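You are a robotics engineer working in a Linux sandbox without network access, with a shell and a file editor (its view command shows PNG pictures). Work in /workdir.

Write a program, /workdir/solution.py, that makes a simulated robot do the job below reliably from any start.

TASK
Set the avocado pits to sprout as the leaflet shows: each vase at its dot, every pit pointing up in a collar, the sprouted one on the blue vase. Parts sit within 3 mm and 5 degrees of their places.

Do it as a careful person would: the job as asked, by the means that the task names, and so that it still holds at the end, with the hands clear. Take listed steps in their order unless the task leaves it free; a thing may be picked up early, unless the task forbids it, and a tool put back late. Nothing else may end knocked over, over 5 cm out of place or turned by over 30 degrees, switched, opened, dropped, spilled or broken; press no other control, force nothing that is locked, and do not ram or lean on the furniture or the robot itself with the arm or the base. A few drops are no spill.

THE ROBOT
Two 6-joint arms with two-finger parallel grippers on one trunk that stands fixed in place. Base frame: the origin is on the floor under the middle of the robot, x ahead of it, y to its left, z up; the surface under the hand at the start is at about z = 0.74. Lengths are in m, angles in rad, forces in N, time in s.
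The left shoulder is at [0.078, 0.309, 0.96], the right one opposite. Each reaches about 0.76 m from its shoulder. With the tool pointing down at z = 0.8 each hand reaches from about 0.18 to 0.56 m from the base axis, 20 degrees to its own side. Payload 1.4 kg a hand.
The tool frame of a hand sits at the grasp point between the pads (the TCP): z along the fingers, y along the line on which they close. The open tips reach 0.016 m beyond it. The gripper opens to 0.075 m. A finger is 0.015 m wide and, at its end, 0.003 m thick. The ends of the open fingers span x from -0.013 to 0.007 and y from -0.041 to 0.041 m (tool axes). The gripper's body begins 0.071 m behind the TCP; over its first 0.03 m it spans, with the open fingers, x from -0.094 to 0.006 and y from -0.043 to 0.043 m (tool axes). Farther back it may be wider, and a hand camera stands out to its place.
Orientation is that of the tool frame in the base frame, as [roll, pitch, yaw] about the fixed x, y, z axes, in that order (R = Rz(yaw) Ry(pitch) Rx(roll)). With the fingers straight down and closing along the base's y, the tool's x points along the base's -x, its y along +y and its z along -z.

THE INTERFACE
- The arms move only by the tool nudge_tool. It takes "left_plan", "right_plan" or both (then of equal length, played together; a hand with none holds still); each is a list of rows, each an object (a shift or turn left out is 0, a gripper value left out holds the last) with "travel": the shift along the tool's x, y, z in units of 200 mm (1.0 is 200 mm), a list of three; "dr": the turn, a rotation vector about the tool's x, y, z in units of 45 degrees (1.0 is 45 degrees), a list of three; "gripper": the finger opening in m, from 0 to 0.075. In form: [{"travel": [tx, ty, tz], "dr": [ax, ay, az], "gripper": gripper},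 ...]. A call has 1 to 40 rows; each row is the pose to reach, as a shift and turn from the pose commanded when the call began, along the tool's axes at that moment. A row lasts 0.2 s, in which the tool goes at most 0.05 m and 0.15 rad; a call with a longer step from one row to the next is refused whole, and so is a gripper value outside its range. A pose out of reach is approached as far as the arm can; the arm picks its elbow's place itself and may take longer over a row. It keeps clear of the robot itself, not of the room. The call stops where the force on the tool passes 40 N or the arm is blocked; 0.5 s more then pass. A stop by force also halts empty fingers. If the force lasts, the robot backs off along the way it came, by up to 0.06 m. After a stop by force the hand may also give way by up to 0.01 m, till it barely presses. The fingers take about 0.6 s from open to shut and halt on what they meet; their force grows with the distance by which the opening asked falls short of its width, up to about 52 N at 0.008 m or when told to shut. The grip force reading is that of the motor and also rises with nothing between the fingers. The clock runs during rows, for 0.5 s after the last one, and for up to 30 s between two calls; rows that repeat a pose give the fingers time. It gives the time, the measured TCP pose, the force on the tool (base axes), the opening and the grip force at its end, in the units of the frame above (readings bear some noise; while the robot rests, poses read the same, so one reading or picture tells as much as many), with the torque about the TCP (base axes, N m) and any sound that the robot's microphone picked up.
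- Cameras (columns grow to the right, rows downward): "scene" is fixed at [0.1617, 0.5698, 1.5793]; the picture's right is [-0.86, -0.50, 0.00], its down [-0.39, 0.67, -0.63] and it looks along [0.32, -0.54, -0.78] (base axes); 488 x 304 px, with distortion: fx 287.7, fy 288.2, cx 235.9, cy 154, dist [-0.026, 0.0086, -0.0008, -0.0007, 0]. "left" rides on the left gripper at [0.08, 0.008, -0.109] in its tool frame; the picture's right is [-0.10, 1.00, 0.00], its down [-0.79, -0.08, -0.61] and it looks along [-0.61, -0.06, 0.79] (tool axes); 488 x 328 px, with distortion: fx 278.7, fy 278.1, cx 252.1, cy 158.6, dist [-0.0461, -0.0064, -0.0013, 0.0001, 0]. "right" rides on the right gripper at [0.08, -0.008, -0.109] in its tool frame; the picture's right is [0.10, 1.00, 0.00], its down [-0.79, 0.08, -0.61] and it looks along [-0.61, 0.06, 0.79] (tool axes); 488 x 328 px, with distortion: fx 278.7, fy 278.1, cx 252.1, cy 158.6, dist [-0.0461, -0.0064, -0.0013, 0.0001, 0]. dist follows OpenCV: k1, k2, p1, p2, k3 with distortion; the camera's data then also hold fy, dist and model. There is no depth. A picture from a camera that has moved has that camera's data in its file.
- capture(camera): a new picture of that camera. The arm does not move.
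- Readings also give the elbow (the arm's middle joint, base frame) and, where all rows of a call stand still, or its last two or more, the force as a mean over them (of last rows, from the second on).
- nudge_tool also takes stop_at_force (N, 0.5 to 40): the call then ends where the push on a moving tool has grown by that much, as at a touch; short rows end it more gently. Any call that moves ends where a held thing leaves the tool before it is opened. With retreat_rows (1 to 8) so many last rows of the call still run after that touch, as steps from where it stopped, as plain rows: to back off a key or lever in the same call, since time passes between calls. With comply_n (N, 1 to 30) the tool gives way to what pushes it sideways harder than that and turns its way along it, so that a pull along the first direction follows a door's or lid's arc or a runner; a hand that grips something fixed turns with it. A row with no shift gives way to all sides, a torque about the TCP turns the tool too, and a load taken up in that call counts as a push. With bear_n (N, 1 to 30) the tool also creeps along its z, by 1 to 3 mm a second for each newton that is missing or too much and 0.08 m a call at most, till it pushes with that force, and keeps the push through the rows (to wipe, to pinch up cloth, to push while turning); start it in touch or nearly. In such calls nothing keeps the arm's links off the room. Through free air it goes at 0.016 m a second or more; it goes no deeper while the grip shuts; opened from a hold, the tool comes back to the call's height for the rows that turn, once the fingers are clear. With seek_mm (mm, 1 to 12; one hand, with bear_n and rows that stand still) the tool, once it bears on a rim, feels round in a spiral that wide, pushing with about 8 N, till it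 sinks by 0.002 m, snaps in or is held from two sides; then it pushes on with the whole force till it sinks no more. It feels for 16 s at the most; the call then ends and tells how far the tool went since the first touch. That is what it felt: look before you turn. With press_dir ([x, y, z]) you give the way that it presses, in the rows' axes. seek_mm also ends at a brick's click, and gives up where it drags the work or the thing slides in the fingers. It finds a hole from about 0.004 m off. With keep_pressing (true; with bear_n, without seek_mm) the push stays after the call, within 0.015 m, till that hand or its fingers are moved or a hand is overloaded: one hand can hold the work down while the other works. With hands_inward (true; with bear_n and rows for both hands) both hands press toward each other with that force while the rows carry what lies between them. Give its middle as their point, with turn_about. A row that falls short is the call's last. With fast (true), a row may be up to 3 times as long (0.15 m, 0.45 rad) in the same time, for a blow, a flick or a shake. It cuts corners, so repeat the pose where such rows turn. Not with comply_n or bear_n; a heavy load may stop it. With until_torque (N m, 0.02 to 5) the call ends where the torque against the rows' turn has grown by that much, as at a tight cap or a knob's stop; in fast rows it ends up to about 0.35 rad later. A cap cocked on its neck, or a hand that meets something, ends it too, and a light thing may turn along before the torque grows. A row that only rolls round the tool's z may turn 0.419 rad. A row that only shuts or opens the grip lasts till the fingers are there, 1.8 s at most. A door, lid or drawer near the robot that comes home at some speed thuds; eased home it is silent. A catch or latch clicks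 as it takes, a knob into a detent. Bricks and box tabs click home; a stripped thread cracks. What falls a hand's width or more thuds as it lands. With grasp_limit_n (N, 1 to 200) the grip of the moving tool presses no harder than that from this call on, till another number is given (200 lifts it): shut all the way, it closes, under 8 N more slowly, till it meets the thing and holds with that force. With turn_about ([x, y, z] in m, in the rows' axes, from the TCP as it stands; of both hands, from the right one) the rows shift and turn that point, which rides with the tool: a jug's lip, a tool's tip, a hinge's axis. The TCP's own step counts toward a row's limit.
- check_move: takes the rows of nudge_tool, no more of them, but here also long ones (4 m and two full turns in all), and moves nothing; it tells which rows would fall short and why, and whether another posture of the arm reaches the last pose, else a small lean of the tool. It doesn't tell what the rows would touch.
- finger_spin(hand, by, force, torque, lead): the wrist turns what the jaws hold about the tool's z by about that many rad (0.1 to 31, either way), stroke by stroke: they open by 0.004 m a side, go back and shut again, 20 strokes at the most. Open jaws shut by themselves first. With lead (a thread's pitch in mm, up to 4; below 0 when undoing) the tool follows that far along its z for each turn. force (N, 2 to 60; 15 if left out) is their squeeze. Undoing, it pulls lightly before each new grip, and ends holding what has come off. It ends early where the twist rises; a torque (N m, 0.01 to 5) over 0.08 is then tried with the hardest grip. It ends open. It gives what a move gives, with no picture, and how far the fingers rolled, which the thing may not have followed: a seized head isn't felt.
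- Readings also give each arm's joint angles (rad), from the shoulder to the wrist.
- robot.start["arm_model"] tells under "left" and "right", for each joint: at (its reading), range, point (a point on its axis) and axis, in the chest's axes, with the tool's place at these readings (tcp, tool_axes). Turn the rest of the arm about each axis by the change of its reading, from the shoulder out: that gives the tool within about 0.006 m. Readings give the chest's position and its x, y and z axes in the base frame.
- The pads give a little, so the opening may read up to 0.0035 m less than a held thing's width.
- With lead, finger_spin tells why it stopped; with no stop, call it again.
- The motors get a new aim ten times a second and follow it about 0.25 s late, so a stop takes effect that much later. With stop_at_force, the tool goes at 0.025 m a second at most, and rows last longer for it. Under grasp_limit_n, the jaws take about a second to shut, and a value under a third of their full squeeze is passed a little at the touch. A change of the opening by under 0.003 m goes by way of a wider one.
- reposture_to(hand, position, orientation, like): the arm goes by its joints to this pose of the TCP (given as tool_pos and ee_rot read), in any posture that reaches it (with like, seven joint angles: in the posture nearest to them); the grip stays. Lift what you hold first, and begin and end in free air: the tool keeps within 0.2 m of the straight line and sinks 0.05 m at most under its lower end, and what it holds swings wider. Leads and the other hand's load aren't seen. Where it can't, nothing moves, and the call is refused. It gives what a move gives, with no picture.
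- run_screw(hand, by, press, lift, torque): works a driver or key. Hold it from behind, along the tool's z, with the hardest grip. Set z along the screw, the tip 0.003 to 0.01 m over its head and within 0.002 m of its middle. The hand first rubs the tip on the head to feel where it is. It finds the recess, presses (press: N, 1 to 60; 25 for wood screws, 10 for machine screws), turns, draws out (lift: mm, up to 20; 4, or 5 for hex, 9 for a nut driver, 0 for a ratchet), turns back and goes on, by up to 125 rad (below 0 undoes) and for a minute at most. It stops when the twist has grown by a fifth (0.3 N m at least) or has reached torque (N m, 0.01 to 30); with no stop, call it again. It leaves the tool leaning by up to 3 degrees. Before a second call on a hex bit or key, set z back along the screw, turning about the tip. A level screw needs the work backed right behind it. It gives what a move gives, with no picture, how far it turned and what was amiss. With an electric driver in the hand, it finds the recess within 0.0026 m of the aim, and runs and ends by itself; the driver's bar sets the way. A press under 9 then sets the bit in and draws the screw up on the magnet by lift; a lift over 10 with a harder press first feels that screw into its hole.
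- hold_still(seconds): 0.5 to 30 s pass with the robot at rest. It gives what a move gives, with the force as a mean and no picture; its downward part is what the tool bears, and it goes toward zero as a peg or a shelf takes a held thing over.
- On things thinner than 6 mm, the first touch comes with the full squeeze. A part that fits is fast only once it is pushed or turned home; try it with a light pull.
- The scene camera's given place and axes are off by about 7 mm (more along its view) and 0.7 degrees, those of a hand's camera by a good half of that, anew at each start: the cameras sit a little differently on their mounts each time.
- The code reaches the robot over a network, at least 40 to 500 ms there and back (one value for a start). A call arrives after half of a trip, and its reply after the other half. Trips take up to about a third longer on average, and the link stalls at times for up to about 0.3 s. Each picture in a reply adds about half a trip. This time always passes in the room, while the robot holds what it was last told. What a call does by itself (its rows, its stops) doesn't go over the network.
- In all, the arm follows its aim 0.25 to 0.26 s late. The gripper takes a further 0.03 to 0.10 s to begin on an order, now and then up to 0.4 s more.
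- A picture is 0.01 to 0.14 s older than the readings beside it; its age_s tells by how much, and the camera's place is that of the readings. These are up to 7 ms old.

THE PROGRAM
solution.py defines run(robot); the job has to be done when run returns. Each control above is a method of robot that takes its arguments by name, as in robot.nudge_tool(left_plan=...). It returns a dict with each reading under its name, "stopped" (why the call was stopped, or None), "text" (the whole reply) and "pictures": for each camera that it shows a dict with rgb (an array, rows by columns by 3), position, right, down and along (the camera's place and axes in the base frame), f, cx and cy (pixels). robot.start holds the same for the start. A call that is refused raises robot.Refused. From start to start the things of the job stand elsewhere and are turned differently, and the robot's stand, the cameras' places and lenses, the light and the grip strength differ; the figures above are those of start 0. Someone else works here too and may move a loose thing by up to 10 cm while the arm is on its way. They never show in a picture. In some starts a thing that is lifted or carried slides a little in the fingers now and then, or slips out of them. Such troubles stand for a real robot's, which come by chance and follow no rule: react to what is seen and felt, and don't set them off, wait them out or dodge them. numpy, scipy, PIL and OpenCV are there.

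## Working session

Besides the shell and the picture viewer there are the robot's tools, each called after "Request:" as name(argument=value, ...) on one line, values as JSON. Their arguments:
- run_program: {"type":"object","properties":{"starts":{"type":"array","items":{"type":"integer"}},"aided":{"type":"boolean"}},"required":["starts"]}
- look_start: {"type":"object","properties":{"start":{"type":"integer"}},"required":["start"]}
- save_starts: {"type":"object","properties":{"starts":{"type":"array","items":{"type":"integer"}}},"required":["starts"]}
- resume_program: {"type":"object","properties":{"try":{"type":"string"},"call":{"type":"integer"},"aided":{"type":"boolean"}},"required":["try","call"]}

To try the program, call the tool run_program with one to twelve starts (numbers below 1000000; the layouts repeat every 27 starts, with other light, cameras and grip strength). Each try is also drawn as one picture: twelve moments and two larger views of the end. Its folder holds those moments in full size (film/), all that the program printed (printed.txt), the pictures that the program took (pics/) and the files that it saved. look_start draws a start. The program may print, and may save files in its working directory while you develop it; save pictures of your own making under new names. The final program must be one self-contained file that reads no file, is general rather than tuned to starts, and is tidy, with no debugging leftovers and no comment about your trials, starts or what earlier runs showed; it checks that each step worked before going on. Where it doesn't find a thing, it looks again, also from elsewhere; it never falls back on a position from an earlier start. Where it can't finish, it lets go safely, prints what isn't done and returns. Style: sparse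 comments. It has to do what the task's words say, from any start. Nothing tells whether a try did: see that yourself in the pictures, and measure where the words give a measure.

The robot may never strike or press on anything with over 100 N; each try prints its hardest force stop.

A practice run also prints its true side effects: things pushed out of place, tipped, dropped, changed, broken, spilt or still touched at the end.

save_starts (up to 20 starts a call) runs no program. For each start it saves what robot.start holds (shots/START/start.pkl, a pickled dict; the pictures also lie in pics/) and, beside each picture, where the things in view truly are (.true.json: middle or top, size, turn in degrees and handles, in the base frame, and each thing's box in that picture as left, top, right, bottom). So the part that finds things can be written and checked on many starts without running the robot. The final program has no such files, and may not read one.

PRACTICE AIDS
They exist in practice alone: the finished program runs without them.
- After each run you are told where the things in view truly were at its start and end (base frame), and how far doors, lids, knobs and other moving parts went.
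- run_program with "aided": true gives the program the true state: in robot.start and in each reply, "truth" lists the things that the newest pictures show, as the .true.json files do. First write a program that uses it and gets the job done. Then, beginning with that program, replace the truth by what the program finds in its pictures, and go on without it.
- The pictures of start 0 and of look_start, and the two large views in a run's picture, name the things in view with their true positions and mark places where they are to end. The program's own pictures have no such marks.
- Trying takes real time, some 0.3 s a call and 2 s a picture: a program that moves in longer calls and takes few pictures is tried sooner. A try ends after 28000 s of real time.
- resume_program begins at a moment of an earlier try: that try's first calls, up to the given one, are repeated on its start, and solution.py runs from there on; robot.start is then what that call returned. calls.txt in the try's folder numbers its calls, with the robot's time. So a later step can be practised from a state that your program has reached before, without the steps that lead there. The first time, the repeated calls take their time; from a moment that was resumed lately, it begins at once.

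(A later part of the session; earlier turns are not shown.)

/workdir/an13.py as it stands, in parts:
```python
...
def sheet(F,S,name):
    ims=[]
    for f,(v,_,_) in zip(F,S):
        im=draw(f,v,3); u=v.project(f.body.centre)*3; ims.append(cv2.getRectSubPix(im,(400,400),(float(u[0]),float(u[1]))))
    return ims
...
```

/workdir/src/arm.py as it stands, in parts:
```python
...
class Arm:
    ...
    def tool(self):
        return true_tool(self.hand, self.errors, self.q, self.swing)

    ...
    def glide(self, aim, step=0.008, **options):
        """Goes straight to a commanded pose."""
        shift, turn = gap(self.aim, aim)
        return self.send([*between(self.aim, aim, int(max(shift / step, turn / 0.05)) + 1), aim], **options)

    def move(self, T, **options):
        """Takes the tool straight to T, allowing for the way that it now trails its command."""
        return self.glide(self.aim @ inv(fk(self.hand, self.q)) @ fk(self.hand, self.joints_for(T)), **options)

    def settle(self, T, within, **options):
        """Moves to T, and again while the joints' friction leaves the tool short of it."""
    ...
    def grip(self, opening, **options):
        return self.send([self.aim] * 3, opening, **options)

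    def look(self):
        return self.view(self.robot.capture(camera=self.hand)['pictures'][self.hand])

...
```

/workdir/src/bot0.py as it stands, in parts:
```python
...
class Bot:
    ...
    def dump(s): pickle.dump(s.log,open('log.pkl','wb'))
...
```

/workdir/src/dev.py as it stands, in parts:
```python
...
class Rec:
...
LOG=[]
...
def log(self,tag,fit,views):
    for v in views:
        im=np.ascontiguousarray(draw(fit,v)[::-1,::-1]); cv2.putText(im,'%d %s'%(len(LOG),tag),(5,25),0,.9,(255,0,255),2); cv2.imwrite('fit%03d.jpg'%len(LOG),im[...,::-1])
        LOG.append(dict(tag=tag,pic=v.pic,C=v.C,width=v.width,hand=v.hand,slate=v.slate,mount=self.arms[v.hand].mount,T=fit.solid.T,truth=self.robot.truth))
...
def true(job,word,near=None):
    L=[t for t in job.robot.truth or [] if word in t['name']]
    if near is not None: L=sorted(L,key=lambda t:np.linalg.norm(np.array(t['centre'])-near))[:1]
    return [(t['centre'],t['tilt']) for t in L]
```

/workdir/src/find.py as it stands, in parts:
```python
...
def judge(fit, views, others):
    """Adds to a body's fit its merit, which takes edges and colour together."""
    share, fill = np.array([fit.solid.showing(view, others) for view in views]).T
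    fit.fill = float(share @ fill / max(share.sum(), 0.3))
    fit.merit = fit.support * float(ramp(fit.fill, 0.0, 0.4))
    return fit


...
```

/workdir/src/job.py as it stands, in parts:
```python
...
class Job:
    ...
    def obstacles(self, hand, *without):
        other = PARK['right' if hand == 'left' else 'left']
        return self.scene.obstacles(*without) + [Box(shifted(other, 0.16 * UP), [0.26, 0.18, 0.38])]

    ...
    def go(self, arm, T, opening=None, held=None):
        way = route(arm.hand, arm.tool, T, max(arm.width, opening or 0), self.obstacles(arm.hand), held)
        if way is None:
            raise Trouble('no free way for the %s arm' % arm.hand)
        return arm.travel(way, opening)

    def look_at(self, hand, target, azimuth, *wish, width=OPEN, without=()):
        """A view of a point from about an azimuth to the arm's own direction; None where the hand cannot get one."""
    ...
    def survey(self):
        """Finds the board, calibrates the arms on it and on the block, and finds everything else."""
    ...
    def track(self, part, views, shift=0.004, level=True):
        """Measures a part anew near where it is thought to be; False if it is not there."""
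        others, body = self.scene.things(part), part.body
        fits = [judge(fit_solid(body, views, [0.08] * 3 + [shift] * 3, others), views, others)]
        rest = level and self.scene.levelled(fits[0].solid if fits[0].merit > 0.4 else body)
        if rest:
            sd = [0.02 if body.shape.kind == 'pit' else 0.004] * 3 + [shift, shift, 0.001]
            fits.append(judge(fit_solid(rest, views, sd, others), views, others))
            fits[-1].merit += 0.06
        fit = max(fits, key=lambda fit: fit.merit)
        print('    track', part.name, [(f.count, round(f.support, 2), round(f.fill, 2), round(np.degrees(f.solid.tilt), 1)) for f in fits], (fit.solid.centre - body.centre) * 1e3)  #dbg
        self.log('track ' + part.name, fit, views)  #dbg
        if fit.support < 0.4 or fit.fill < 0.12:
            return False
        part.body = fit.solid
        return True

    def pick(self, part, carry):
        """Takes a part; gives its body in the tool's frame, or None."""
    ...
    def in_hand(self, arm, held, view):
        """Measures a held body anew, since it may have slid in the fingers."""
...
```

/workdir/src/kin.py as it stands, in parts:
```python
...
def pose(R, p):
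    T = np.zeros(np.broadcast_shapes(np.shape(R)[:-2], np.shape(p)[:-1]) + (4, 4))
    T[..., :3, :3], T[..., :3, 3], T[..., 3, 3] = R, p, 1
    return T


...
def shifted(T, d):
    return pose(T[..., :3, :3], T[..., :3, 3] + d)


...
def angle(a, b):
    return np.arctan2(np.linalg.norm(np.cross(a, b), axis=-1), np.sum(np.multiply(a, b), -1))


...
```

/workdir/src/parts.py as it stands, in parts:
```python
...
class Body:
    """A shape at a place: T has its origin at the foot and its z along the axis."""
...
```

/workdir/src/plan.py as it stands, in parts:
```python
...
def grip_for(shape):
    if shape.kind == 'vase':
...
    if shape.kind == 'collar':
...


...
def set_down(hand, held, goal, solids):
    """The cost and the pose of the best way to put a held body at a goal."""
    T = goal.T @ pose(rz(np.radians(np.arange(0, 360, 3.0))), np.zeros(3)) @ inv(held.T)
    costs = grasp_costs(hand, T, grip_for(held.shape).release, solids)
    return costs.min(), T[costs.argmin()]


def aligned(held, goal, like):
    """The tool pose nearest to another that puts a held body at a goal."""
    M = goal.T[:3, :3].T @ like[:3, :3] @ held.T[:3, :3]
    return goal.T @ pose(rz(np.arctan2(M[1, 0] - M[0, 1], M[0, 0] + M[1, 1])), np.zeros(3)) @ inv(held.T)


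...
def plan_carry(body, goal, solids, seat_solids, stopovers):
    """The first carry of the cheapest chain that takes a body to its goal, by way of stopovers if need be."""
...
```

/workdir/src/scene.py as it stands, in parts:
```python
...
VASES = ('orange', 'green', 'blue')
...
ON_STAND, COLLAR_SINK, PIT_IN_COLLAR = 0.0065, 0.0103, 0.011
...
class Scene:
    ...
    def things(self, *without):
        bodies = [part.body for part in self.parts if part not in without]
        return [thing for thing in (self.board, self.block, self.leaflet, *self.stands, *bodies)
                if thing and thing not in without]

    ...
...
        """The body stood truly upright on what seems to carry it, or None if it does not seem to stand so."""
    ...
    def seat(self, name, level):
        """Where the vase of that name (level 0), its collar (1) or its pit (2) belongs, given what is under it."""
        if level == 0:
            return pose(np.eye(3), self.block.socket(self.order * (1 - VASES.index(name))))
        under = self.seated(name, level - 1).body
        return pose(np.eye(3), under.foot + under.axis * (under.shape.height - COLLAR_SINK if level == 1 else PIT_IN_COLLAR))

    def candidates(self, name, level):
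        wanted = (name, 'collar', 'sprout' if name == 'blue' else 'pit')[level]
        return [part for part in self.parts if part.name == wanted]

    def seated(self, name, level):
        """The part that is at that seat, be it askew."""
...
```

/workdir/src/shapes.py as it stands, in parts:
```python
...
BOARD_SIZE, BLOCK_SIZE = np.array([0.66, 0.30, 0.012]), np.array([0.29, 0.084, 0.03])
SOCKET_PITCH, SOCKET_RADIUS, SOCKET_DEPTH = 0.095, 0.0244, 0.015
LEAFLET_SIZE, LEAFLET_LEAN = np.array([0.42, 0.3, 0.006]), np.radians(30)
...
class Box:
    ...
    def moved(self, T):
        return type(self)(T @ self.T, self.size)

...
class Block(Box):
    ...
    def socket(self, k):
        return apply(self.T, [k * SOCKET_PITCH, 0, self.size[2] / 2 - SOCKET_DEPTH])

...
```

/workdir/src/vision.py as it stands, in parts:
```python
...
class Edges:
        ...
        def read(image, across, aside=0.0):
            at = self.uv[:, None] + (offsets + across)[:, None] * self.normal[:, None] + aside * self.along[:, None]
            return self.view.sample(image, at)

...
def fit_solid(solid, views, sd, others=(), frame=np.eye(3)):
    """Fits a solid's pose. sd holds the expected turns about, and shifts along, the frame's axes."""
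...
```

```bash
cd /workdir/src; cat plan.py scene.py; cat ../util.py
```

```text
from find import *

JOINT_MARGIN = np.array([0.1, 0.1, 0.38, 0.1, 0.1, 0.1])
TRAVEL_ROOM = 0.015


def lattice(xs, ys, zs):
    return np.stack(np.meshgrid(xs, ys, zs), -1).reshape(-1, 3)


def finger_points():
    P = []
    for z in (0.016, 0.01, 0.003, -0.005, -0.013, -0.022, -0.033, -0.044, -0.055):
        back, thick = np.interp(z, FINGER_Z, FINGER_BACK), np.interp(z, FINGER_Z, FINGER_THICK)
        P.append(lattice(np.linspace(back, FINGER_FRONT, int((FINGER_FRONT - back) / 0.02) + 2), [0, thick], [z]))
    return np.vstack(P)


FINGER = finger_points()
PALM = np.vstack([lattice(np.linspace(-0.105, 0.006, 8), np.linspace(-0.05, 0.05, 7), [-0.055]),
                  lattice([-0.105, 0.006], np.linspace(-0.05, 0.05, 6), [-0.072, -0.09]),
                  lattice(np.linspace(-0.085, -0.015, 4), [-0.05, 0.05], [-0.072, -0.09])])
BULK = np.array([(-0.044, 0, -0.1, 0.033), (-0.044, 0, -0.13, 0.033), (-0.044, 0, -0.166, 0.04), (0, 0, -0.118, 0.012),
                 (0.02, 0, -0.118, 0.012), (0.04, 0, -0.118, 0.012), (0.06, 0, -0.118, 0.012), (0.085, 0.008, -0.118, 0.022)])


def clearance(hand, q, T, width, solids, held=None):
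    """How far the arm, in each of a stack of postures with their tool poses, stays from the solids (0.06 at most)."""
    finger = FINGER + [0, width / 2, 0]
    fine = np.vstack([finger, finger * [1, -1, 1], PALM] + ([apply(held.T, held.shape.skin)] if held else []))
    points = np.vstack([fine, BULK[:, :3] * [1, SIDE[hand], 1]])
    joints = chain(hand, q)[0]
    links = joints[:, 3:4] + np.array([0, 0.25, 0.5])[:, None] * (joints[:, 2:3] - joints[:, 3:4])
    P = np.concatenate([points @ T[:, :3, :3].transpose(0, 2, 1) + T[:, None, :3, 3], links], 1)
    radius = np.concatenate([np.zeros(len(fine)), BULK[:, 3], [0.04, 0.035, 0.035]])
    room = np.minimum(P[..., 2] - radius - TABLE_Z, 0.06)
    low, high = P.min(1) - 0.1, P.max(1) + 0.1
    for solid in solids:
        reach = np.abs(solid.T[:3, :3]) @ solid.size / 2 if isinstance(solid, Box) else solid.bound
        rows = np.flatnonzero(np.all((solid.centre + reach > low) & (solid.centre - reach < high), 1))
        i, j = np.nonzero(np.all(np.abs(P[rows] - solid.centre) < (reach + 0.06) + radius[:, None], 2))
        room[rows[i], j] = np.minimum(room[rows[i], j], solid.distance(P[rows[i], j]) - radius[j])
    return room


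def reachable(hand, T):
    q, room = postures(hand, T)
    return q, np.all(room > JOINT_MARGIN, -1)


def strain(q):
    """How awkward postures are: near a joint's end, stretched out, or with the wrist turned far."""
    room = np.minimum(q - Q_LOW, Q_HIGH - q) - JOINT_MARGIN
    return np.sum(ramp(room, 0.3, 0.0) ** 2, -1) + 0.25 * q[..., 4] ** 2 + 0.15 * q[..., 5] ** 2


def way_is_free(hand, q, width, solids, held, room):
    return clearance(hand, q, fk(hand, q), width, solids, held).min() > room


def route(hand, start, goal, width, solids, held=None):
    """Tool poses to pass on a free way to the goal, the low and short ways first; None if there is none."""
    def lifted(T):
        stack = shifted(T, np.array([0, 0.03, 0.06, 0.1, 0.15, 0.22])[:, None] * UP)
        q, room = postures(hand, stack)
        return [q[0], *q[1:][np.all(room[1:] > JOINT_MARGIN / 2, 1)]]

    def length(way):
        return np.linalg.norm(np.diff(fk(hand, way)[:, :3, 3], axis=0), axis=1).sum() + 0.05 * np.abs(np.diff(way, axis=0)).sum()

    ups, downs = lifted(start), lifted(goal)
    ends = np.array([ups[0], downs[0]])
    room = min(TRAVEL_ROOM, clearance(hand, ends, fk(hand, ends), width, solids, held).min() - 0.001)
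    ways = [np.array([ups[0], up, down, downs[0]]) for up in ups for down in downs]
    for detours in range(2):
        for way in sorted(ways, key=length):
            q = np.vstack([np.linspace(a, b, int(length(np.array([a, b])) / 0.012) + 2) for a, b in zip(way[:-1], way[1:])])
            if way_is_free(hand, q[::4], width, solids, held, room) and way_is_free(hand, q, width, solids, held, room):
                return [fk(hand, b) for a, b in zip(way[:-1], way[1:]) if np.abs(b - a).max() > 1e-6]
        high = pose(tool_axes(RNG.uniform(-0.8, 0.8, 150), RNG.uniform(0, 1, 150)),
                    RNG.uniform([0.28, -0.3, 0.92], [0.55, 0.4, 1.12], (150, 3)))
        q, ok = reachable(hand, high)
        ways = [np.array([ups[0], ups[RNG.integers(len(ups))], via, downs[RNG.integers(len(downs))], downs[0]]) for via in q[ok]]
    return None


def vantage(hand, target, wish, width, solids, screens=()):
    """A free tool pose from which the hand's camera sees a point, near the wished azimuth, elevation, distance, roll."""
    spread = np.linspace(0, 1.5, 500)[:, None] * RNG.standard_normal((500, 4))
    azimuth, elevation, distance, roll = (np.asarray(wish) + spread * [0.5, 0.3, 0.05, 0.5]).T
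    sight = rz(azimuth) @ ry(elevation) @ [1.0, 0, 0]
    R = rot(sight * roll[:, None]) @ tool_axes(azimuth, np.pi / 2 - elevation - 0.42)
    eye = target - sight * distance[:, None]
    T = pose(R, eye - R @ nominal_mount(hand)[:3, 3])
    q, ok = reachable(hand, T)
    ok &= (distance > 0.15) & (elevation > 0.1)
    ok[ok] = clearance(hand, q[ok], T[ok], width, solids).min(1) > 0.025
    around = target + 0.02 * np.vstack([np.eye(3), -np.eye(3)[:2]])
    for k in np.argsort(np.sum(spread ** 2, 1) + 0.3 * strain(q)):
        if ok[k] and in_sight(around, eye[k], screens).all():
            return T[k]
    return None


class Grip:
    """How a kind of part is held: at which height over its foot, by which point of the pads, and how hard."""

    def __init__(self, height, pad, opening, release, force):
        self.height, self.pad, self.opening, self.release, self.force = height, np.array(pad), opening, release, force


def grip_for(shape):
    if shape.kind == 'vase':
        return Grip(shape.height - 0.032, [-0.001, 0, 0.001], 0.072, 0.062, 35)
    if shape.kind == 'collar':
        return Grip(0.021, [0.001, 0, 0.005], OPEN, 0.068, 20)
    return Grip(0.018, [0.004, 0, 0.011], 0.058, 0.046, 15)


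LEANS = np.radians(np.arange(-150, 151, 5.0))
HEADINGS = np.radians(np.arange(0, 360, 10.0))
LIFT = 0.05


def grasp_costs(hand, T, width, solids):
    """What speaks against each of a stack of tool poses at a part; infinite where it is out of reach or too tight."""
    q, ok = reachable(hand, T)
    k = np.flatnonzero(ok & (T[:, 2, 2] < -0.15) & (np.abs(T[:, 2, 1]) < 0.65) & reachable(hand, shifted(T, LIFT * UP))[1])
    costs = np.full(len(T), np.inf)
    if len(k):
        room = clearance(hand, q[k], T[k], width, solids)
        tips, rest = room[:, :2 * len(FINGER)].min(1), room[:, 2 * len(FINGER):].min(1)
        cost = strain(q[k]) + 2 * ramp(tips, 0.006, 0.002) + 2 * ramp(rest, 0.02, 0.006) ** 2 + 3 * T[k, 2, 1] ** 2
        costs[k] = np.where((tips > 0.002) & (rest > 0.006), cost, np.inf)
    return costs


def holds(body, solids, placing):
    """The best way for each hand to hold a body at each lean to its axis, as {(hand, lean): (cost, tool pose)}."""
    grip = grip_for(body.shape)
    heading, lean = np.meshgrid(HEADINGS, LEANS)
    T = body.T @ pose(tool_axes(heading, lean), grip.height * UP) @ pose(np.eye(3), -grip.pad)
    found = {}
    for hand in HANDS:
        costs = grasp_costs(hand, T.reshape(-1, 4, 4), grip.release if placing else grip.opening, [body, *solids])
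        costs = costs.reshape(lean.shape) + 1.5 * placing * (lean - 0.7) ** 2
        found.update({(hand, i): (costs[i, j], T[i, j]) for i, j in enumerate(costs.argmin(1)) if costs[i, j] < np.inf})
    return found


def set_down(hand, held, goal, solids):
    """The cost and the pose of the best way to put a held body at a goal."""
    T = goal.T @ pose(rz(np.radians(np.arange(0, 360, 3.0))), np.zeros(3)) @ inv(held.T)
    costs = grasp_costs(hand, T, grip_for(held.shape).release, solids)
    return costs.min(), T[costs.argmin()]


def aligned(held, goal, like):
    """The tool pose nearest to another that puts a held body at a goal."""
    M = goal.T[:3, :3].T @ like[:3, :3] @ held.T[:3, :3]
    return goal.T @ pose(rz(np.arctan2(M[1, 0] - M[0, 1], M[0, 0] + M[1, 1])), np.zeros(3)) @ inv(held.T)


def stand_off(hand, T, width, solids):
    """A pose to look from, with a free straight way from there to T."""
    tightest = min(clearance(hand, postures(hand, T[None])[0], T[None], width, solids).min(), 0.005) - 0.001
    for back, up in [(0.06, 0.015), (0.045, 0.03), (0.03, 0.045), (0.015, 0.06), (0.0, 0.075), (0.0, LIFT)]:
        away = shifted(T, up * UP - back * T[:3, 2])
        way = between(T, away, 12)
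        q, room = postures(hand, way)
        if np.all(room > JOINT_MARGIN / 2) and clearance(hand, q, way, width, solids).min() > tightest:
            break
    return away


class Carry:
    """One pick and place: the tool's pose at the pick, and where the part lands."""

    def __init__(self, hand, pick, landing, cost):
        self.hand, self.pick, self.landing, self.cost = hand, pick, landing, cost


def best_carry(here, there, landing):
    keys = [key for key in here if key in there]
    if not keys:
        return None
    key = min(keys, key=lambda key: here[key][0] + there[key][0])
    return Carry(key[0], here[key][1], landing, here[key][0] + there[key][0])


def plan_carry(body, goal, solids, seat_solids, stopovers):
    """The first carry of the cheapest chain that takes a body to its goal, by way of stopovers if need be."""
    here, there = holds(body, solids, False), holds(goal, seat_solids, True)
    direct = best_carry(here, there, goal)
    if (direct and direct.cost < 5) or not here or not there:
        return direct
    stops = [(stop, holds(stop, solids, False)) for stop in stopovers()]
    onward = [getattr(best_carry(options, there, goal), 'cost', np.inf) for _, options in stops]
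    once = [(options, cost) for (_, options), cost in zip(stops, onward) if cost < np.inf]
    best, lowest = direct, direct.cost if direct else np.inf
    for (stop, options), rest in zip(stops, onward):
        first = best_carry(here, options, stop)
        if first:
            twice = [cost + 4 + getattr(best_carry(options, last, None), 'cost', np.inf) for last, cost in once]
            total = first.cost + 4 + min([rest, *twice])
            if total < lowest:
                best, lowest = first, total
    return best
from plan import *

VASES = ('orange', 'green', 'blue')
# How high a part's foot sits over the foot of what carries it.
ON_STAND, COLLAR_SINK, PIT_IN_COLLAR = 0.0065, 0.0103, 0.011


class Part:
    def __init__(self, name):
        self.name, self.shape, self.body = name, SHAPES[name], None


class Scene:
    """What is known of the table: the fixtures, and each part's body where it was last seen."""

    def __init__(self, board):
        self.board, self.block, self.leaflet, self.stands = board, None, None, []
        self.parts = [Part(name) for name in (*VASES, 'collar', 'collar', 'collar', 'pit', 'pit', 'sprout')]
        self.order = 1

    def things(self, *without):
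        bodies = [part.body for part in self.parts if part not in without]
        return [thing for thing in (self.board, self.block, self.leaflet, *self.stands, *bodies)
                if thing and thing not in without]

    def zone(self, low, high):
        """A box by its bounds from the board's middle: to the left, toward the robot, and over the table."""
        low, high = np.array(low), np.array(high)
        return Box(self.board.T @ pose(np.eye(3), (low + high) / 2 - BOARD_SIZE[2] / 2 * UP), high - low)

    def obstacles(self, *without):
        """The things, and the surroundings that are not surveyed and so are given a wide berth."""
        beyond = [self.zone((0.56, -0.6, 0), (1.2, 0.3, 0.08)), self.zone((0.7, -0.6, 0), (1.2, 0.3, 0.3)),
                  self.zone((-0.9, -0.6, 0), (-0.57, 0.4, 0.8)), Box(pose(np.eye(3), [0, 0, 0.7]), [0.22, 0.4, 1.4])]
        if self.leaflet is None:
            beyond += [self.zone((-0.6, -0.6, 0), (0.6, -0.17, 0.28)), self.zone((-0.6, -0.2, 0), (0.6, 0.27, 0.13))]
        return self.things(*without) + beyond

    def ground(self, P):
        """The points of the table, board or block straight under some points."""
        P = np.array(P, float)
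        P[..., 2] = TABLE_Z
        for slab, top in ((self.board, BOARD_Z), (self.block, BLOCK_Z)):
            P[..., 2] = np.where(np.all(np.abs(slab.local(P)[..., :2]) < slab.size[:2] / 2, -1), top, P[..., 2])
        return P

    def levelled(self, body):
        """The body stood truly upright on what seems to carry it, or None if it does not seem to stand so."""
        if body.tilt > (0.17 if body.shape.kind == 'vase' else 0.1):
            return None
        if body.shape.kind == 'pit':
            levels = [BOARD_Z + ON_STAND]
        else:
            levels = [*self.ground(body.foot + 0.012 * circle(6)[0])[:, 2], BLOCK_Z - SOCKET_DEPTH]
        z = min(levels, key=lambda level: abs(level - body.foot[2]))
        return Body(body.shape, pose(np.eye(3), [*body.centre[:2], z])) if abs(z - body.foot[2]) < 0.006 else None

    def search_grid(self):
        return self.ground(apply(self.board.T, ground_grid((-0.57, 0.53), (-0.34, 0.36), 0.005, 0)))

    def stopovers(self, part):
        """Poses at free, flat spots where a part may be put down to be taken anew."""
        shape = part.shape
        P = self.ground(apply(self.board.T, ground_grid((-0.45, 0.46), (-0.08, 0.23), 0.02, 0)).reshape(-1, 3))
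        ring = self.ground(P[:, None] + (shape.height / 2 + 0.015) * circle(12)[0])
        flat = np.all(ring[..., 2] == P[:, None, 2], 1) & (P[:, 2] < BLOCK_Z)
        room = np.min([thing.distance(P + 0.025 * UP) for thing in self.things(part, self.board)], 0)
        reach = np.min([np.linalg.norm((P - arm_base(hand))[:, :2], axis=1) for hand in HANDS], 0)
        worth = np.minimum(room, 0.13) - 0.5 * np.abs(reach - 0.38) - 0.1 * np.linalg.norm(P - part.body.centre, axis=1)
        free, spots = flat & (room > shape.height / 2 + 0.025), []
        while len(spots) < 3 and free.any():
            spots.append(P[np.argmax(np.where(free, worth, -np.inf))])
            free &= np.linalg.norm(P - spots[-1], axis=1) > 0.09
        lying = ry(part.body.tilt if shape.kind == 'pit' else np.pi / 2) @ UP
        axes = [UP] * (shape.kind != 'pit') + [rz(a) @ lying for a in HEADINGS[::3]] * (shape.kind != 'collar')
        return [resting(shape, axis, spot[:2], spot[2]) for spot in spots for axis in axes]

    def clashes(self, body, part):
        P = apply(body.T, body.shape.skin)
        return P[:, 2].min() < TABLE_Z - 0.005 or any(thing.distance(P).min() < -0.006 for thing in self.things(part))

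    def find_parts(self, views):
        """Looks in some views for every part whose place is not known."""
        grid = self.search_grid()
        for name in (*VASES, 'collar', 'pit'):
            lost = [part for part in self.parts if part.body is None and part.shape.tint == name]
            if not lost:
                continue
            found = []
            for place in colour_peaks(SHAPES[name], views, grid, self.leaflet, 8):
                others = self.things() + [fit.solid for fit in found if fit.merit > SURE[SHAPES[name].kind]]
                if min(thing.distance(place + 0.022 * UP) for thing in others) < 0.008:
                    continue
                fit = identify(SHAPES[name], place, views, others)
                print('   ?', name, place, fit and (round(fit.support, 2), round(fit.fill, 2), round(np.degrees(fit.solid.tilt)), self.clashes(fit.solid, None)))  #dbg
                if fit and fit.merit > LIKELY[fit.solid.shape.kind] and not self.clashes(fit.solid, None):
                    found.append(fit)
                if sum(fit.merit > SURE[fit.solid.shape.kind] for fit in found) >= len(lost):
                    break
            for fit in sorted(found, key=lambda fit: -fit.merit):
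                leafy = name == 'pit' and leafiness(fit.solid, views) > 0.25
                if name == 'pit': print('   leaf', leafiness(fit.solid, views))  #dbg
                part = next((part for part in lost if part.body is None and (part.name == 'sprout') == leafy), None)
                if part and not self.clashes(fit.solid, None):
                    part.body = Body(part.shape, (self.levelled(fit.solid) or fit.solid).T)

    def note_stands(self):
        for part in self.parts:
            body = part.body
            if body and body.shape.kind == 'pit' and body.tilt < 0.3 and abs(body.foot[2] - BOARD_Z - ON_STAND) < 0.005:
                spot = np.append(body.foot[:2], BOARD_Z)
                if all(np.linalg.norm(stand.foot - spot) > 0.03 for stand in self.stands):
                    self.stands.append(Body(STAND, pose(np.eye(3), spot)))

    def dots(self, views, side):
        """How well the dots on a long face of the block show: +1 is the face toward the robot."""
        scores = []
        for k, name in zip((1, 0, -1), VASES):
            P = apply(self.block.T, lattice(side * k * SOCKET_PITCH + np.arange(-4, 5, 2) / 1000,
                                            [side * (BLOCK_SIZE[1] / 2 + 0.001)], np.arange(-4, 5, 2) / 1000))
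            seen = [view.sample(view.colour(name), view.project(P)).mean() for view in views
                    if unit(view.C[:3, 3] - P[12]) @ self.block.T[:3, 1] * side > 0.3 and view.shows(P).all() and
                    in_sight(P, view.C[:3, 3], self.things(self.block), 0.003).all()]
            scores.append(np.median(seen) if seen else np.nan)
        return np.array(scores)

    def seat(self, name, level):
        """Where the vase of that name (level 0), its collar (1) or its pit (2) belongs, given what is under it."""
        if level == 0:
            return pose(np.eye(3), self.block.socket(self.order * (1 - VASES.index(name))))
        under = self.seated(name, level - 1).body
        return pose(np.eye(3), under.foot + under.axis * (under.shape.height - COLLAR_SINK if level == 1 else PIT_IN_COLLAR))

    def candidates(self, name, level):
        wanted = (name, 'collar', 'sprout' if name == 'blue' else 'pit')[level]
        return [part for part in self.parts if part.name == wanted]

    def seated(self, name, level):
        """The part that is at that seat, be it askew."""
        if level and not self.seated(name, level - 1):
            return None
        seat = self.seat(name, level)[:3, 3]
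        return next((part for part in self.candidates(name, level) if part.body and
                     np.linalg.norm(part.body.centre - seat - part.shape.height / 2 * UP) < 0.025), None)


LIKELY = {'vase': 0.35, 'collar': 0.4, 'pit': 0.55}
import pickle, numpy as np, cv2, json
def load(s): return pickle.load(open(f'/workdir/shots/{s}/start.pkl','rb'))
def truth(s):
    out=[]
    for c in ['scene','left','right']:
        for t in json.load(open(f'/workdir/shots/{s}/pics/000_{c}.true.json'))['things']:
            if not any(o['name']==t['name'] and o.get('centre')==t.get('centre') for o in out): out.append(t)
    return out
def save(n,im,k=1):
    if k!=1: im=cv2.resize(im,None,fx=k,fy=k,interpolation=cv2.INTER_CUBIC)
    cv2.imwrite('/workdir/v/'+n+'.png',im[...,::-1])
import sys; sys.path.insert(0,'/workdir/src')
np.set_printoptions(precision=2,suppress=True,linewidth=200)
def draw(fit_or_edges,view,k=2,im=None):
    if im is None: im=cv2.resize(np.clip(255*(view.rgb/255)**.7,0,255).astype(np.uint8),None,fx=k,fy=k,interpolation=cv2.INTER_CUBIC)
    edges=getattr(fit_or_edges,'edges',fit_or_edges); ag=getattr(fit_or_edges,'agree',None); n=0
    if not isinstance(edges,list): return im
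    for e in edges:
        for u in e.uv:
            if e.view is view: cv2.circle(im,(int((u[0]+.5)*k),int((u[1]+.5)*k)),1,(0,255,0) if ag is not None and ag[n]>.5 else (255,0,255),-1)
            n+=1
    return im
def grid(ims,c):
    ims=list(ims); ims+= [ims[0]*0]*(-len(ims)%c); return np.vstack([np.hstack(ims[i:i+c]) for i in range(0,len(ims),c)])
def log(d): return pickle.load(open(f'/workdir/runs/{d}/log.pkl','rb'))
SURV=[0,3,8,16,19,20,24,13,6,21]
```

```bash
cd /workdir; ls runs/009_start1; cat runs/009_start1/calls.txt | head -80; cat truths.txt | head -40
```

```text
calls.txt
film
film.png
fit000.jpg
fit001.jpg
fit002.jpg
fit003.jpg
fit004.jpg
fit005.jpg
fit006.jpg
fit007.jpg
fit008.jpg
fit009.jpg
fit010.jpg
fit011.jpg
fit012.jpg
fit013.jpg
log.pkl
pics
printed.txt
scene.pkl
solution.py
1 4.0 s nudge_tool
2 7.7 s nudge_tool
3 11.3 s nudge_tool
4 11.5 s capture
5 13.2 s nudge_tool
6 13.4 s capture
7 17.1 s nudge_tool
8 21.0 s nudge_tool
9 21.1 s capture
10 22.9 s nudge_tool
11 23.0 s capture
12 25.8 s nudge_tool
13 26.0 s capture
14 29.1 s nudge_tool
15 29.3 s capture
16 32.6 s nudge_tool
17 32.8 s capture
18 36.6 s nudge_tool
19 36.8 s capture
20 40.2 s nudge_tool
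21 40.4 s capture
22 45.4 s nudge_tool
23 49.4 s nudge_tool
24 49.6 s capture
25 51.9 s nudge_tool
26 52.0 s capture
27 56.6 s nudge_tool
28 56.7 s capture
29 59.5 s nudge_tool
30 59.6 s capture
31 63.7 s nudge_tool
32 63.9 s capture
33 73.1 s nudge_tool
34 78.3 s nudge_tool
35 80.6 s nudge_tool
36 83.1 s nudge_tool
37 85.5 s nudge_tool
38 90.9 s nudge_tool
39 97.8 s nudge_tool
40 97.9 s capture
41 101.5 s nudge_tool
42 101.7 s capture
43 103.1 s nudge_tool
44 104.1 s nudge_tool
45 106.2 s nudge_tool
46 108.5 s nudge_tool
47 108.6 s capture
48 112.0 s nudge_tool
49 112.2 s capture
50 113.4 s nudge_tool
51 114.5 s nudge_tool
52 115.5 s nudge_tool
53 116.6 s nudge_tool
54 116.8 s capture
55 118.0 s nudge_tool
56 118.1 s capture
57 119.2 s nudge_tool
58 119.4 s capture
59 120.6 s nudge_tool
60 121.0 s capture
61 122.1 s nudge_tool
62 122.3 s capture
63 123.4 s nudge_tool
64 123.6 s capture
65 124.8 s nudge_tool
66 124.9 s capture
67 126.1 s nudge_tool
68 126.2 s capture
69 127.4 s nudge_tool
70 127.5 s capture
71 128.7 s nudge_tool
72 128.8 s capture
73 129.9 s nudge_tool
74 130.1 s capture
75 130.3 s capture
76 131.6 s nudge_tool
77 132.6 s nudge_tool
78 133.7 s nudge_tool
79 134.7 s nudge_tool
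80 137.9 s nudge_tool
0
    blue sprouting vase [0.583, 0.376, 0.764] [0.047, 0.047, 0.11] -178.0 90
    green sprouting vase [0.391, 0.1, 0.785] [0.047, 0.047, 0.09] 157.0 0
    orange sprouting vase [0.512, 0.235, 0.787] [0.047, 0.047, 0.07] 92.0 0
    plain avocado pit [0.496, -0.256, 0.781] [0.036, 0.036, 0.044] -90.0 1
    plain avocado pit [0.576, -0.321, 0.781] [0.036, 0.036, 0.044] -90.0 1
    short slate board [0.574, -0.046, 0.751] [0.66, 0.3, 0.022] -90.0 0
    sprouted avocado pit [0.656, -0.256, 0.801] [0.036, 0.036, 0.085] -90.0 1
    stone vase block [0.664, -0.008, 0.767] [0.29, 0.084, 0.03] 84.0 0
    white pit collar [0.497, 0.07, 0.765] [0.054, 0.053, 0.026] -23.0 0
    white pit collar [0.384, -0.015, 0.753] [0.054, 0.053, 0.026] -131.0 0
    white pit collar [0.406, -0.156, 0.754] [0.054, 0.053, 0.026] -19.0 4
   other: ['red tape gun', 'brown carton right bottom flap', 'brown carton right wall', 'brown carton back bottom flap']
1
    blue sprouting vase [0.636, 0.34, 0.807] [0.047, 0.047, 0.11] 8.0 0
    green sprouting vase [0.378, 0.271, 0.797] [0.047, 0.047, 0.09] -34.0 0
    orange sprouting vase [0.549, 0.345, 0.787] [0.047, 0.047, 0.07] -116.0 0
    plain avocado pit [0.426, -0.148, 0.781] [0.036, 0.036, 0.044] -91.0 1
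    plain avocado pit [0.505, -0.214, 0.781] [0.036, 0.036, 0.044] -91.0 1
    short slate board [0.509, 0.061, 0.751] [0.66, 0.3, 0.022] -91.0 0
    sprouted avocado pit [0.587, -0.15, 0.801] [0.036, 0.036, 0.085] -91.0 1
    stone vase block [0.539, 0.061, 0.767] [0.29, 0.084, 0.03] -91.0 0
    white pit collar [0.383, 0.157, 0.765] [0.054, 0.053, 0.026] -3.0 0
    white pit collar [0.446, 0.038, 0.765] [0.054, 0.053, 0.026] -120.0 0
    white pit collar [0.34, -0.048, 0.754] [0.054, 0.053, 0.026] 128.0 4
   other: []
2
    blue sprouting vase [0.609, 0.363, 0.807] [0.047, 0.047, 0.11] 170.0 0
    green sprouting vase [0.391, 0.24, 0.797] [0.047, 0.047, 0.09] 26.0 0
    orange sprouting vase [0.496, 0.314, 0.787] [0.047, 0.047, 0.07] 180.0 0
    plain avocado pit [0.438, -0.17, 0.781] [0.036, 0.036, 0.044] -90.0 1
    plain avocado pit [0.517, -0.235, 0.781] [0.036, 0.036, 0.044] -90.0 1
    short slate board [0.518, 0.04, 0.751] [0.66, 0.3, 0.022] -90.0 0
    sprouted avocado pit [0.598, -0.17, 0.801] [0.036, 0.036, 0.085] -90.0 1
    stone vase block [0.557, 0.124, 0.767] [0.29, 0.084, 0.03] 97.0 0
    white pit collar [0.352, 0.095, 0.754] [0.054, 0.053, 0.026] -40.0 4
    white pit collar [0.448, 0.047, 0.765] [0.054, 0.053, 0.026] 30.0 0
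    white pit collar [0.335, -0.013, 0.753] [0.054, 0.053, 0.026] 105.0 0
   other: []
3
```

```bash
cd /workdir; cat > sheet.py <<'E'
import sys,glob,cv2,numpy as np
d=sys.argv[1]; ids=[int(a) for a in sys.argv[2:]]
fs=[f'runs/{d}/fit{i:03d}.jpg' for i in ids]
ims=[cv2.imread(f) for f in fs]
c=2 if len(ims)<=4 else 3
if c==3: ims=[cv2.resize(i,None,fx=.67,fy=.67,interpolation=cv2.INTER_AREA) for i in ims]
ims+=[ims[0]*0]*(-len(ims)%c)
cv2.imwrite('v/sheet.png',np.vstack([np.hstack(ims[i:i+c]) for i in range(0,len(ims),c)]))
E
python sheet.py 009_start1 1 2 3 9
```

```text
(no output)
```

View /workdir/v/sheet.png

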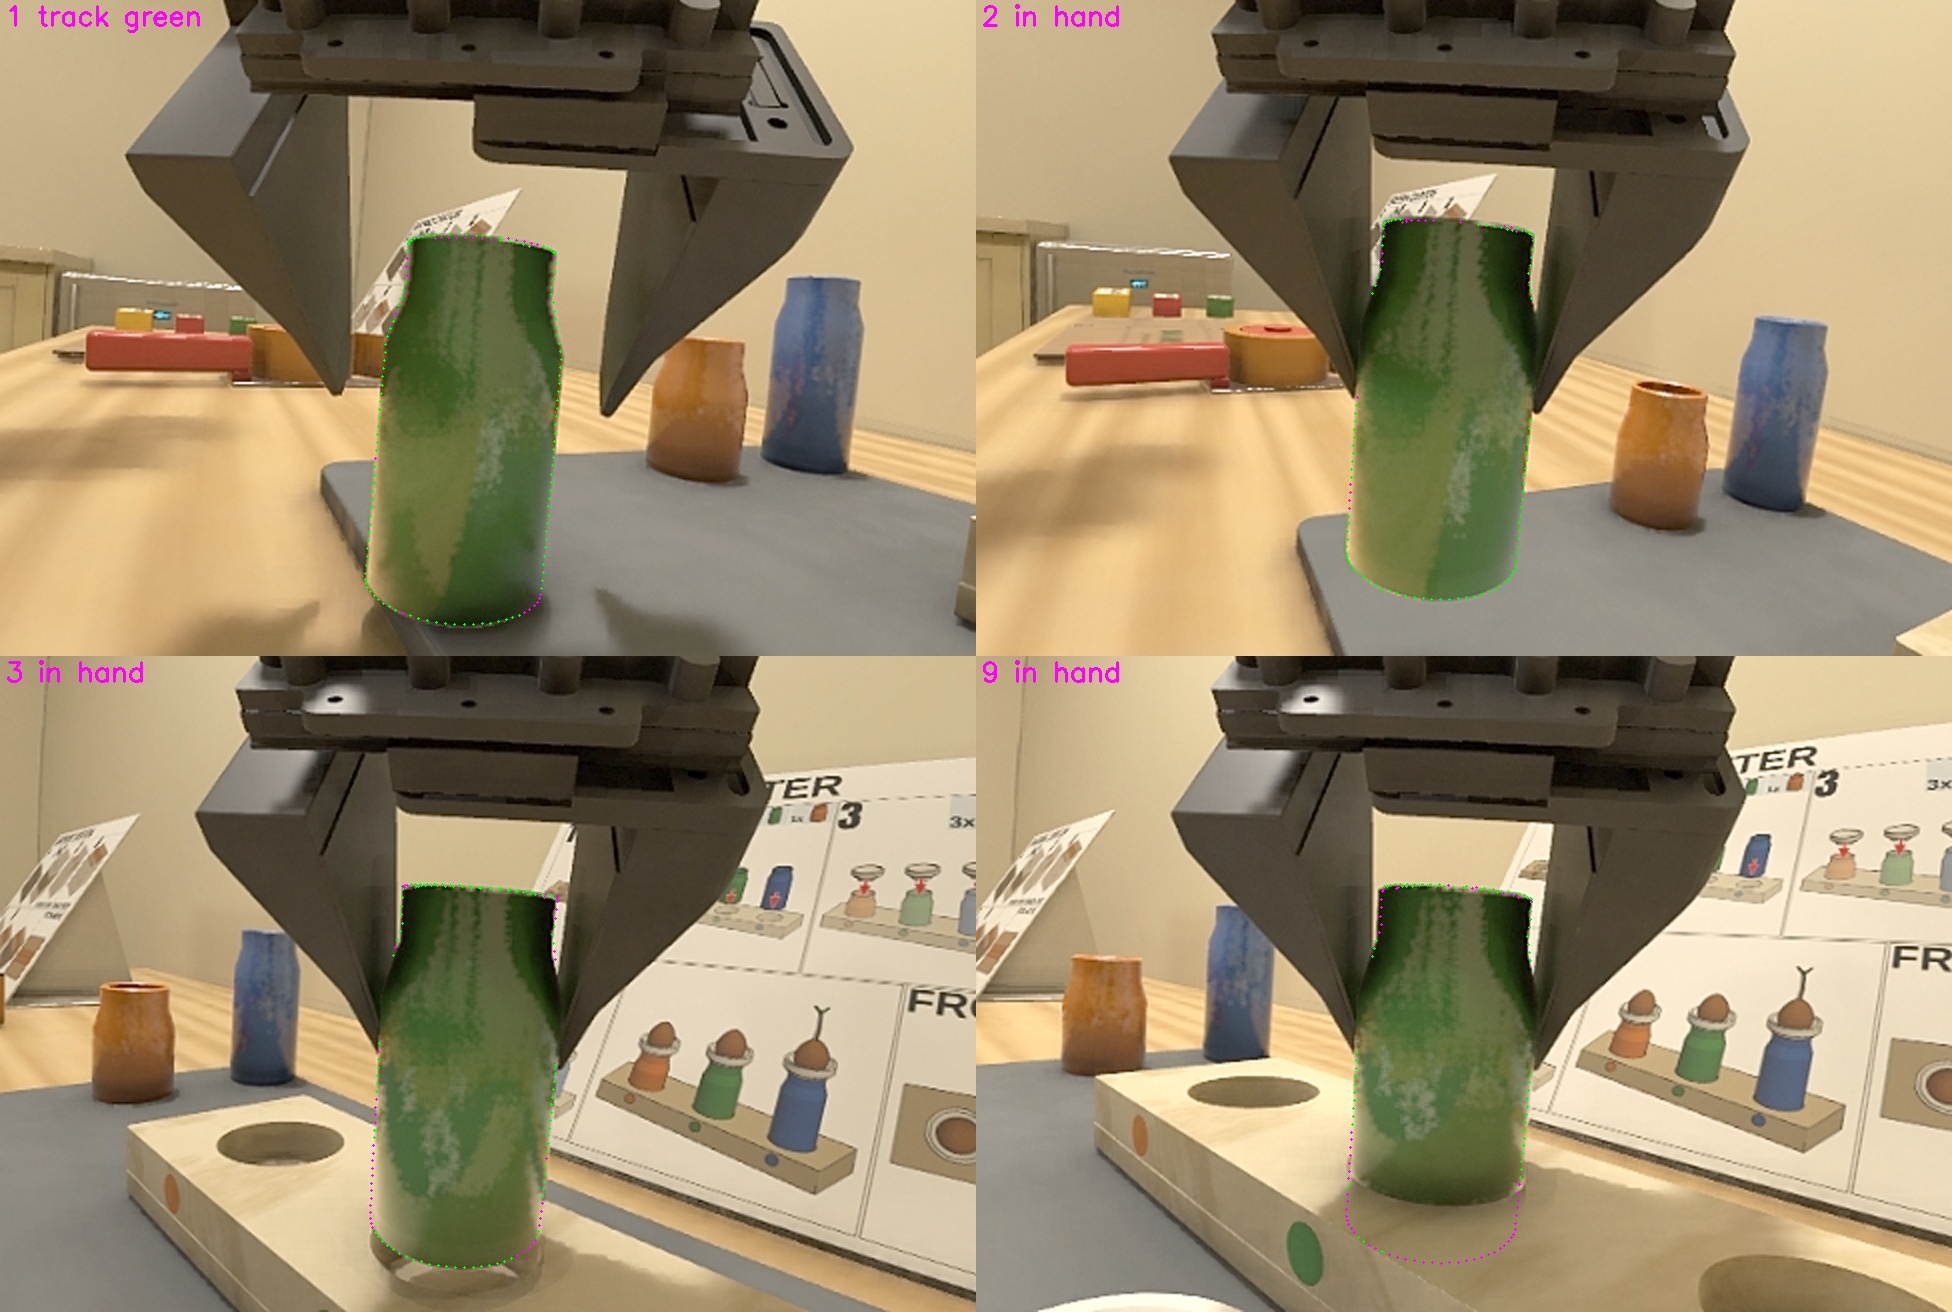

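```bash
cd /workdir; sed -i 's/0.095, 0.0244, 0.015/0.095, 0.0244, 0.018/' src/shapes.py
python - <<'E'
s=open('src/job.py').read()
s=s.replace("if fit.support < 0.4 or fit.fill < 0.12:","if fit.support < (0.35 if fit.fill > 0.2 else 0.5):")
s=s.replace("""        fits = [judge(fit_solid(body, views, [0.08] * 3 + [shift] * 3, others), views, others)]
        rest = level and self.scene.levelled(fits[0].solid if fits[0].merit > 0.4 else body)""","""        fits = [judge(fit_solid(body, views, [0.08] * 3 + [shift] * 3, others), views, others)]
        rest = level and self.scene.levelled(fits[0].solid if fits[0].support > 0.45 else body)""")
s=s.replace("""            fits[-1].merit += 0.06
        fit = max(fits, key=lambda fit: fit.merit)""","""        fit = fits[-1] if fits[-1].support > fits[0].support - 0.1 else fits[0]""")
open('src/job.py','w').write(s)
E
cat > solution.py <<'E'
import sys
sys.path.insert(0,'/workdir/src')
from dev import *
WORD=dict(orange='orange',green='green',blue='blue',collar='collar',pit='plain',sprout='sprouted')
def run(robot):
    job=Job(Rec(robot)); job.survey(); sc=job.scene; pickle.dump(sc,open('scene.pkl','wb'))
    try:
      for level,name in [(l,n) for l in range(3) for n in VASES]:
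        goal=Body(sc.candidates(name,level)[0].shape,sc.seat(name,level)); under=[sc.seated(name,level-1)] if level==2 else []
        used=[sc.seated(n,level) for n in VASES]
        plans=[(plan_carry(p.body,goal,sc.obstacles(p),sc.obstacles(p,*under),lambda:[]),p) for p in sc.candidates(name,level) if p not in used]
        c,p=min([x for x in plans if x[0]],key=lambda x:x[0].cost); print(name,level,c.hand,c.cost,np.degrees(angle(c.pick[:3,2],-UP)))
        held=job.pick(p,c); a=job.arms[c.hand]; a.glide(shifted(a.aim,LIFT*UP)); held=job.in_hand(a,held,a.look())
        cost,T=set_down(a.hand,held,goal,sc.obstacles(*under)); job.go(a,shifted(T,.035*UP),held=held)
        def measure():
            v=a.look(); h=job.in_hand(a,held,v); oth=[held.moved(a.tool)]
            if level==0:
                f=fit_solid(sc.block,[v],[.003,.003,.005,.002,.002,.001],sc.things(sc.block,sc.board)+oth); print('    block',f.count,f.support,f.x[:6]*[57,57,57,1e3,1e3,1e3]); job.log('block',f,[v]); return h,f.solid.socket(1-VASES.index(name)),f
            u=sc.seated(name,level-1); f=fit_solid(u.body,[v],[.01,.01,.01,.002,.002,.001],sc.things(u)+oth); print('    under',f.count,round(f.support,2),f.x[:6]*[57,57,57,1e3,1e3,1e3]); job.log('under',f,[v])
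            return h,f.solid.foot+f.solid.axis*(u.shape.height-COLLAR_SINK if level==1 else PIT_IN_COLLAR),f
        for height in ([.021,.019],[.014,.004],[.012,.004,.003])[level]:
            held,g,f=measure(); goal=Body(held.shape,pose(np.eye(3),g)); T=aligned(held,goal,T); a.settle(shifted(T,height*UP),.0004); print('  err',(a.tool-T)[:3,3]*1e3,a.force)
        a.move(shifted(T,-.008*UP),step=.0015,stop_at_force=3); print('  stop',(a.tool-T)[:3,3]*1e3,a.force); h,g,f=measure(); print('  rel',(h.moved(a.tool).foot-g)*1e3,'true',true(job,WORD[p.name],g))
        a.grip(grip_for(p.shape).release); p.body=held.moved(a.tool); a.move(shifted(a.tool,.03*UP)); a.move(shifted(a.tool,.015*UP-.04*a.tool[:3,2])); job.track(p,[a.look()],level=False)
        if level==0: p.body=goal
        print('  true',true(job,WORD[p.name],g),p.body.centre*1e3)
        if level==2:
          for az in (.8,-.8):
            v=job.look_at(a.hand,p.body.centre,az,.25,.2,0,without=[p])
            if v: job.track(p,[v],level=False); print(p.body.axis*57)
    finally: pickle.dump(LOG,open('log.pkl','wb'))
E
```

```text
(no output)
```

Request:
run_program(starts=[1], aided=true)

```text
start 1: the program crashed; ended at 305 s after 181 calls; force stops 0; side effects: none; picture: runs/010_start1/film.png
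truly, at the start (base frame, m): stone vase block middle [0.539, 0.061, 0.767], turned -91.0 degrees; orange sprouting vase middle [0.549, 0.345, 0.787], turned -116.0 degrees; white pit collar middle [0.383, 0.157, 0.765], turned -3.0 degrees; plain avocado pit middle [0.426, -0.148, 0.781], turned -91.0 degrees; green sprouting vase middle [0.378, 0.271, 0.797], turned -34.0 degrees; white pit collar middle [0.446, 0.038, 0.765], turned -120.0 degrees; plain avocado pit middle [0.505, -0.214, 0.781], turned -91.0 degrees; blue sprouting vase middle [0.636, 0.34, 0.807], turned 8.0 degrees; white pit collar middle [0.34, -0.048, 0.754], turned 128.0 degrees; sprouted avocado pit middle [0.587, -0.15, 0.801], turned -91.0 degrees; short slate board middle [0.509, 0.061, 0.751], turned -91.0 degrees
truly, at the end (base frame, m): stone vase block middle [0.539, 0.061, 0.767], turned -91.0 degrees; orange sprouting vase middle [0.542, 0.155, 0.799], turned -107.0 degrees; white pit collar middle [0.559, 0.081, 0.858], turned -20.0 degrees; plain avocado pit middle [0.426, -0.148, 0.781], turned -91.0 degrees; green sprouting vase middle [0.547, 0.068, 0.814], turned -56.0 degrees; white pit collar middle [0.542, 0.154, 0.837], turned -110.0 degrees; plain avocado pit middle [0.505, -0.214, 0.781], turned -91.0 degrees; blue sprouting vase middle [0.538, -0.034, 0.819], turned -30.0 degrees; white pit collar middle [0.34, -0.048, 0.754], turned 128.0 degrees; sprouted avocado pit middle [0.587, -0.15, 0.801], turned -91.0 degrees; short slate board middle [0.509, 0.061, 0.751], turned -91.0 degrees
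))] [ 0.12  0.09 -0.58]
    track collar [(210, 0.74, 0.14, np.float64(0.4)), (210, 0.75, 0.14, np.float64(0.2))] [-0.59  0.67  0.25]
    at [0.36 0.87 0.45] [-0.8  0.  -0.8]
    shut 0.0524 [ 0.68  0.27 -0.01]
    in hand [(183, 0.61, array([-0.13, -0.18,  0.12, -0.04, -0.04, -0.4 ])), (186, 0.62, array([-0.17, -0.11,  0.14,  0.26, -0.09, -0.83]))]
    in hand [(183, 0.53, array([ 0.06,  0.04, -0.05,  0.04, -0.08, -0.01])), (183, 0.53, array([ 0.06,  0.04, -0.05,  0.07, -0.08, -0.06]))]
    under 111 0.25 [-0.08  0.02 -0.    1.01  3.7   1.15]
  err [ 1.32  1.12 15.29] [1.5 0.6 3.5]
    in hand [(185, 0.57, array([ 0.03,  0.15, -0.03,  0.24, -0.07, -0.25])), (188, 0.55, array([ 0.02,  0.18, -0.01,  0.42, -0.09, -0.53]))]
    under 105 0.15 [-0.04  0.    0.   -0.63  1.49 -0.02]
  err [5.27 3.78 9.59] [-1.4 -0.5 16.9]
    STOP stopped in row 5 (right hand): the force on the tool changed by as much as was asked; the commanded pose now lies on the row's line, as far along as the tool got [-3.4 -2.6  1.5] 0.0524
  stop [11.17  8.48 14.98] [-3.4 -2.6  1.5]
    in hand [(181, 0.54, array([-0.02,  3.24,  0.02, -0.75,  0.11, -0.93])), (181, 0.59, array([-0.02,  3.79,  0.03,  0.1 , -0.08, -1.97]))]
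    under 117 0.17 [-0.06 -0.12 -0.   -1.47  1.36  0.32]
  rel [12.75  9.32 15.9 ] true [([0.55, 0.07, 0.874], 0)]
    track collar [(150, 0.24, 0.2, np.float64(5.3))] [-0.37 -0.49 -3.75]
  true [([0.559, 0.081, 0.858], 20)] [548.95  63.48 867.91]
blue 1 right 0.143213467224673 35.00000000000002
    track collar [(134, 0.9, 0.27, np.float64(3.9)), (139, 0.6, 0.31, np.float64(0.1))] [0.53 1.1  0.48]
    track collar [(151, 0.84, 0.24, np.float64(4.3)), (154, 0.46, 0.32, np.float64(0.1))] [-0.46  0.77 -0.34]
    at [-30.43  -4.97  50.  ] [-0.9 -0.6  0.2]
    shut 0.0 [ 0.34  0.36 -0.52]
Traceback (most recent call last):
  File "solution.py", line 13, in run
    held=job.pick(p,c); a=job.arms[c.hand]; a.glide(shifted(a.aim,LIFT*UP)); held=job.in_hand(a,held,a.look())
                                                                                  ~~~~~~~~~~~^^^^^^^^^^^^^^^^^
  File "/workdir/src/job.py", line 162, in in_hand
    body, R = held.moved(arm.tool), arm.tool[:3, :3]
              ^^^^^^^^^^
AttributeError: 'NoneType' object has no attribute 'moved'
```

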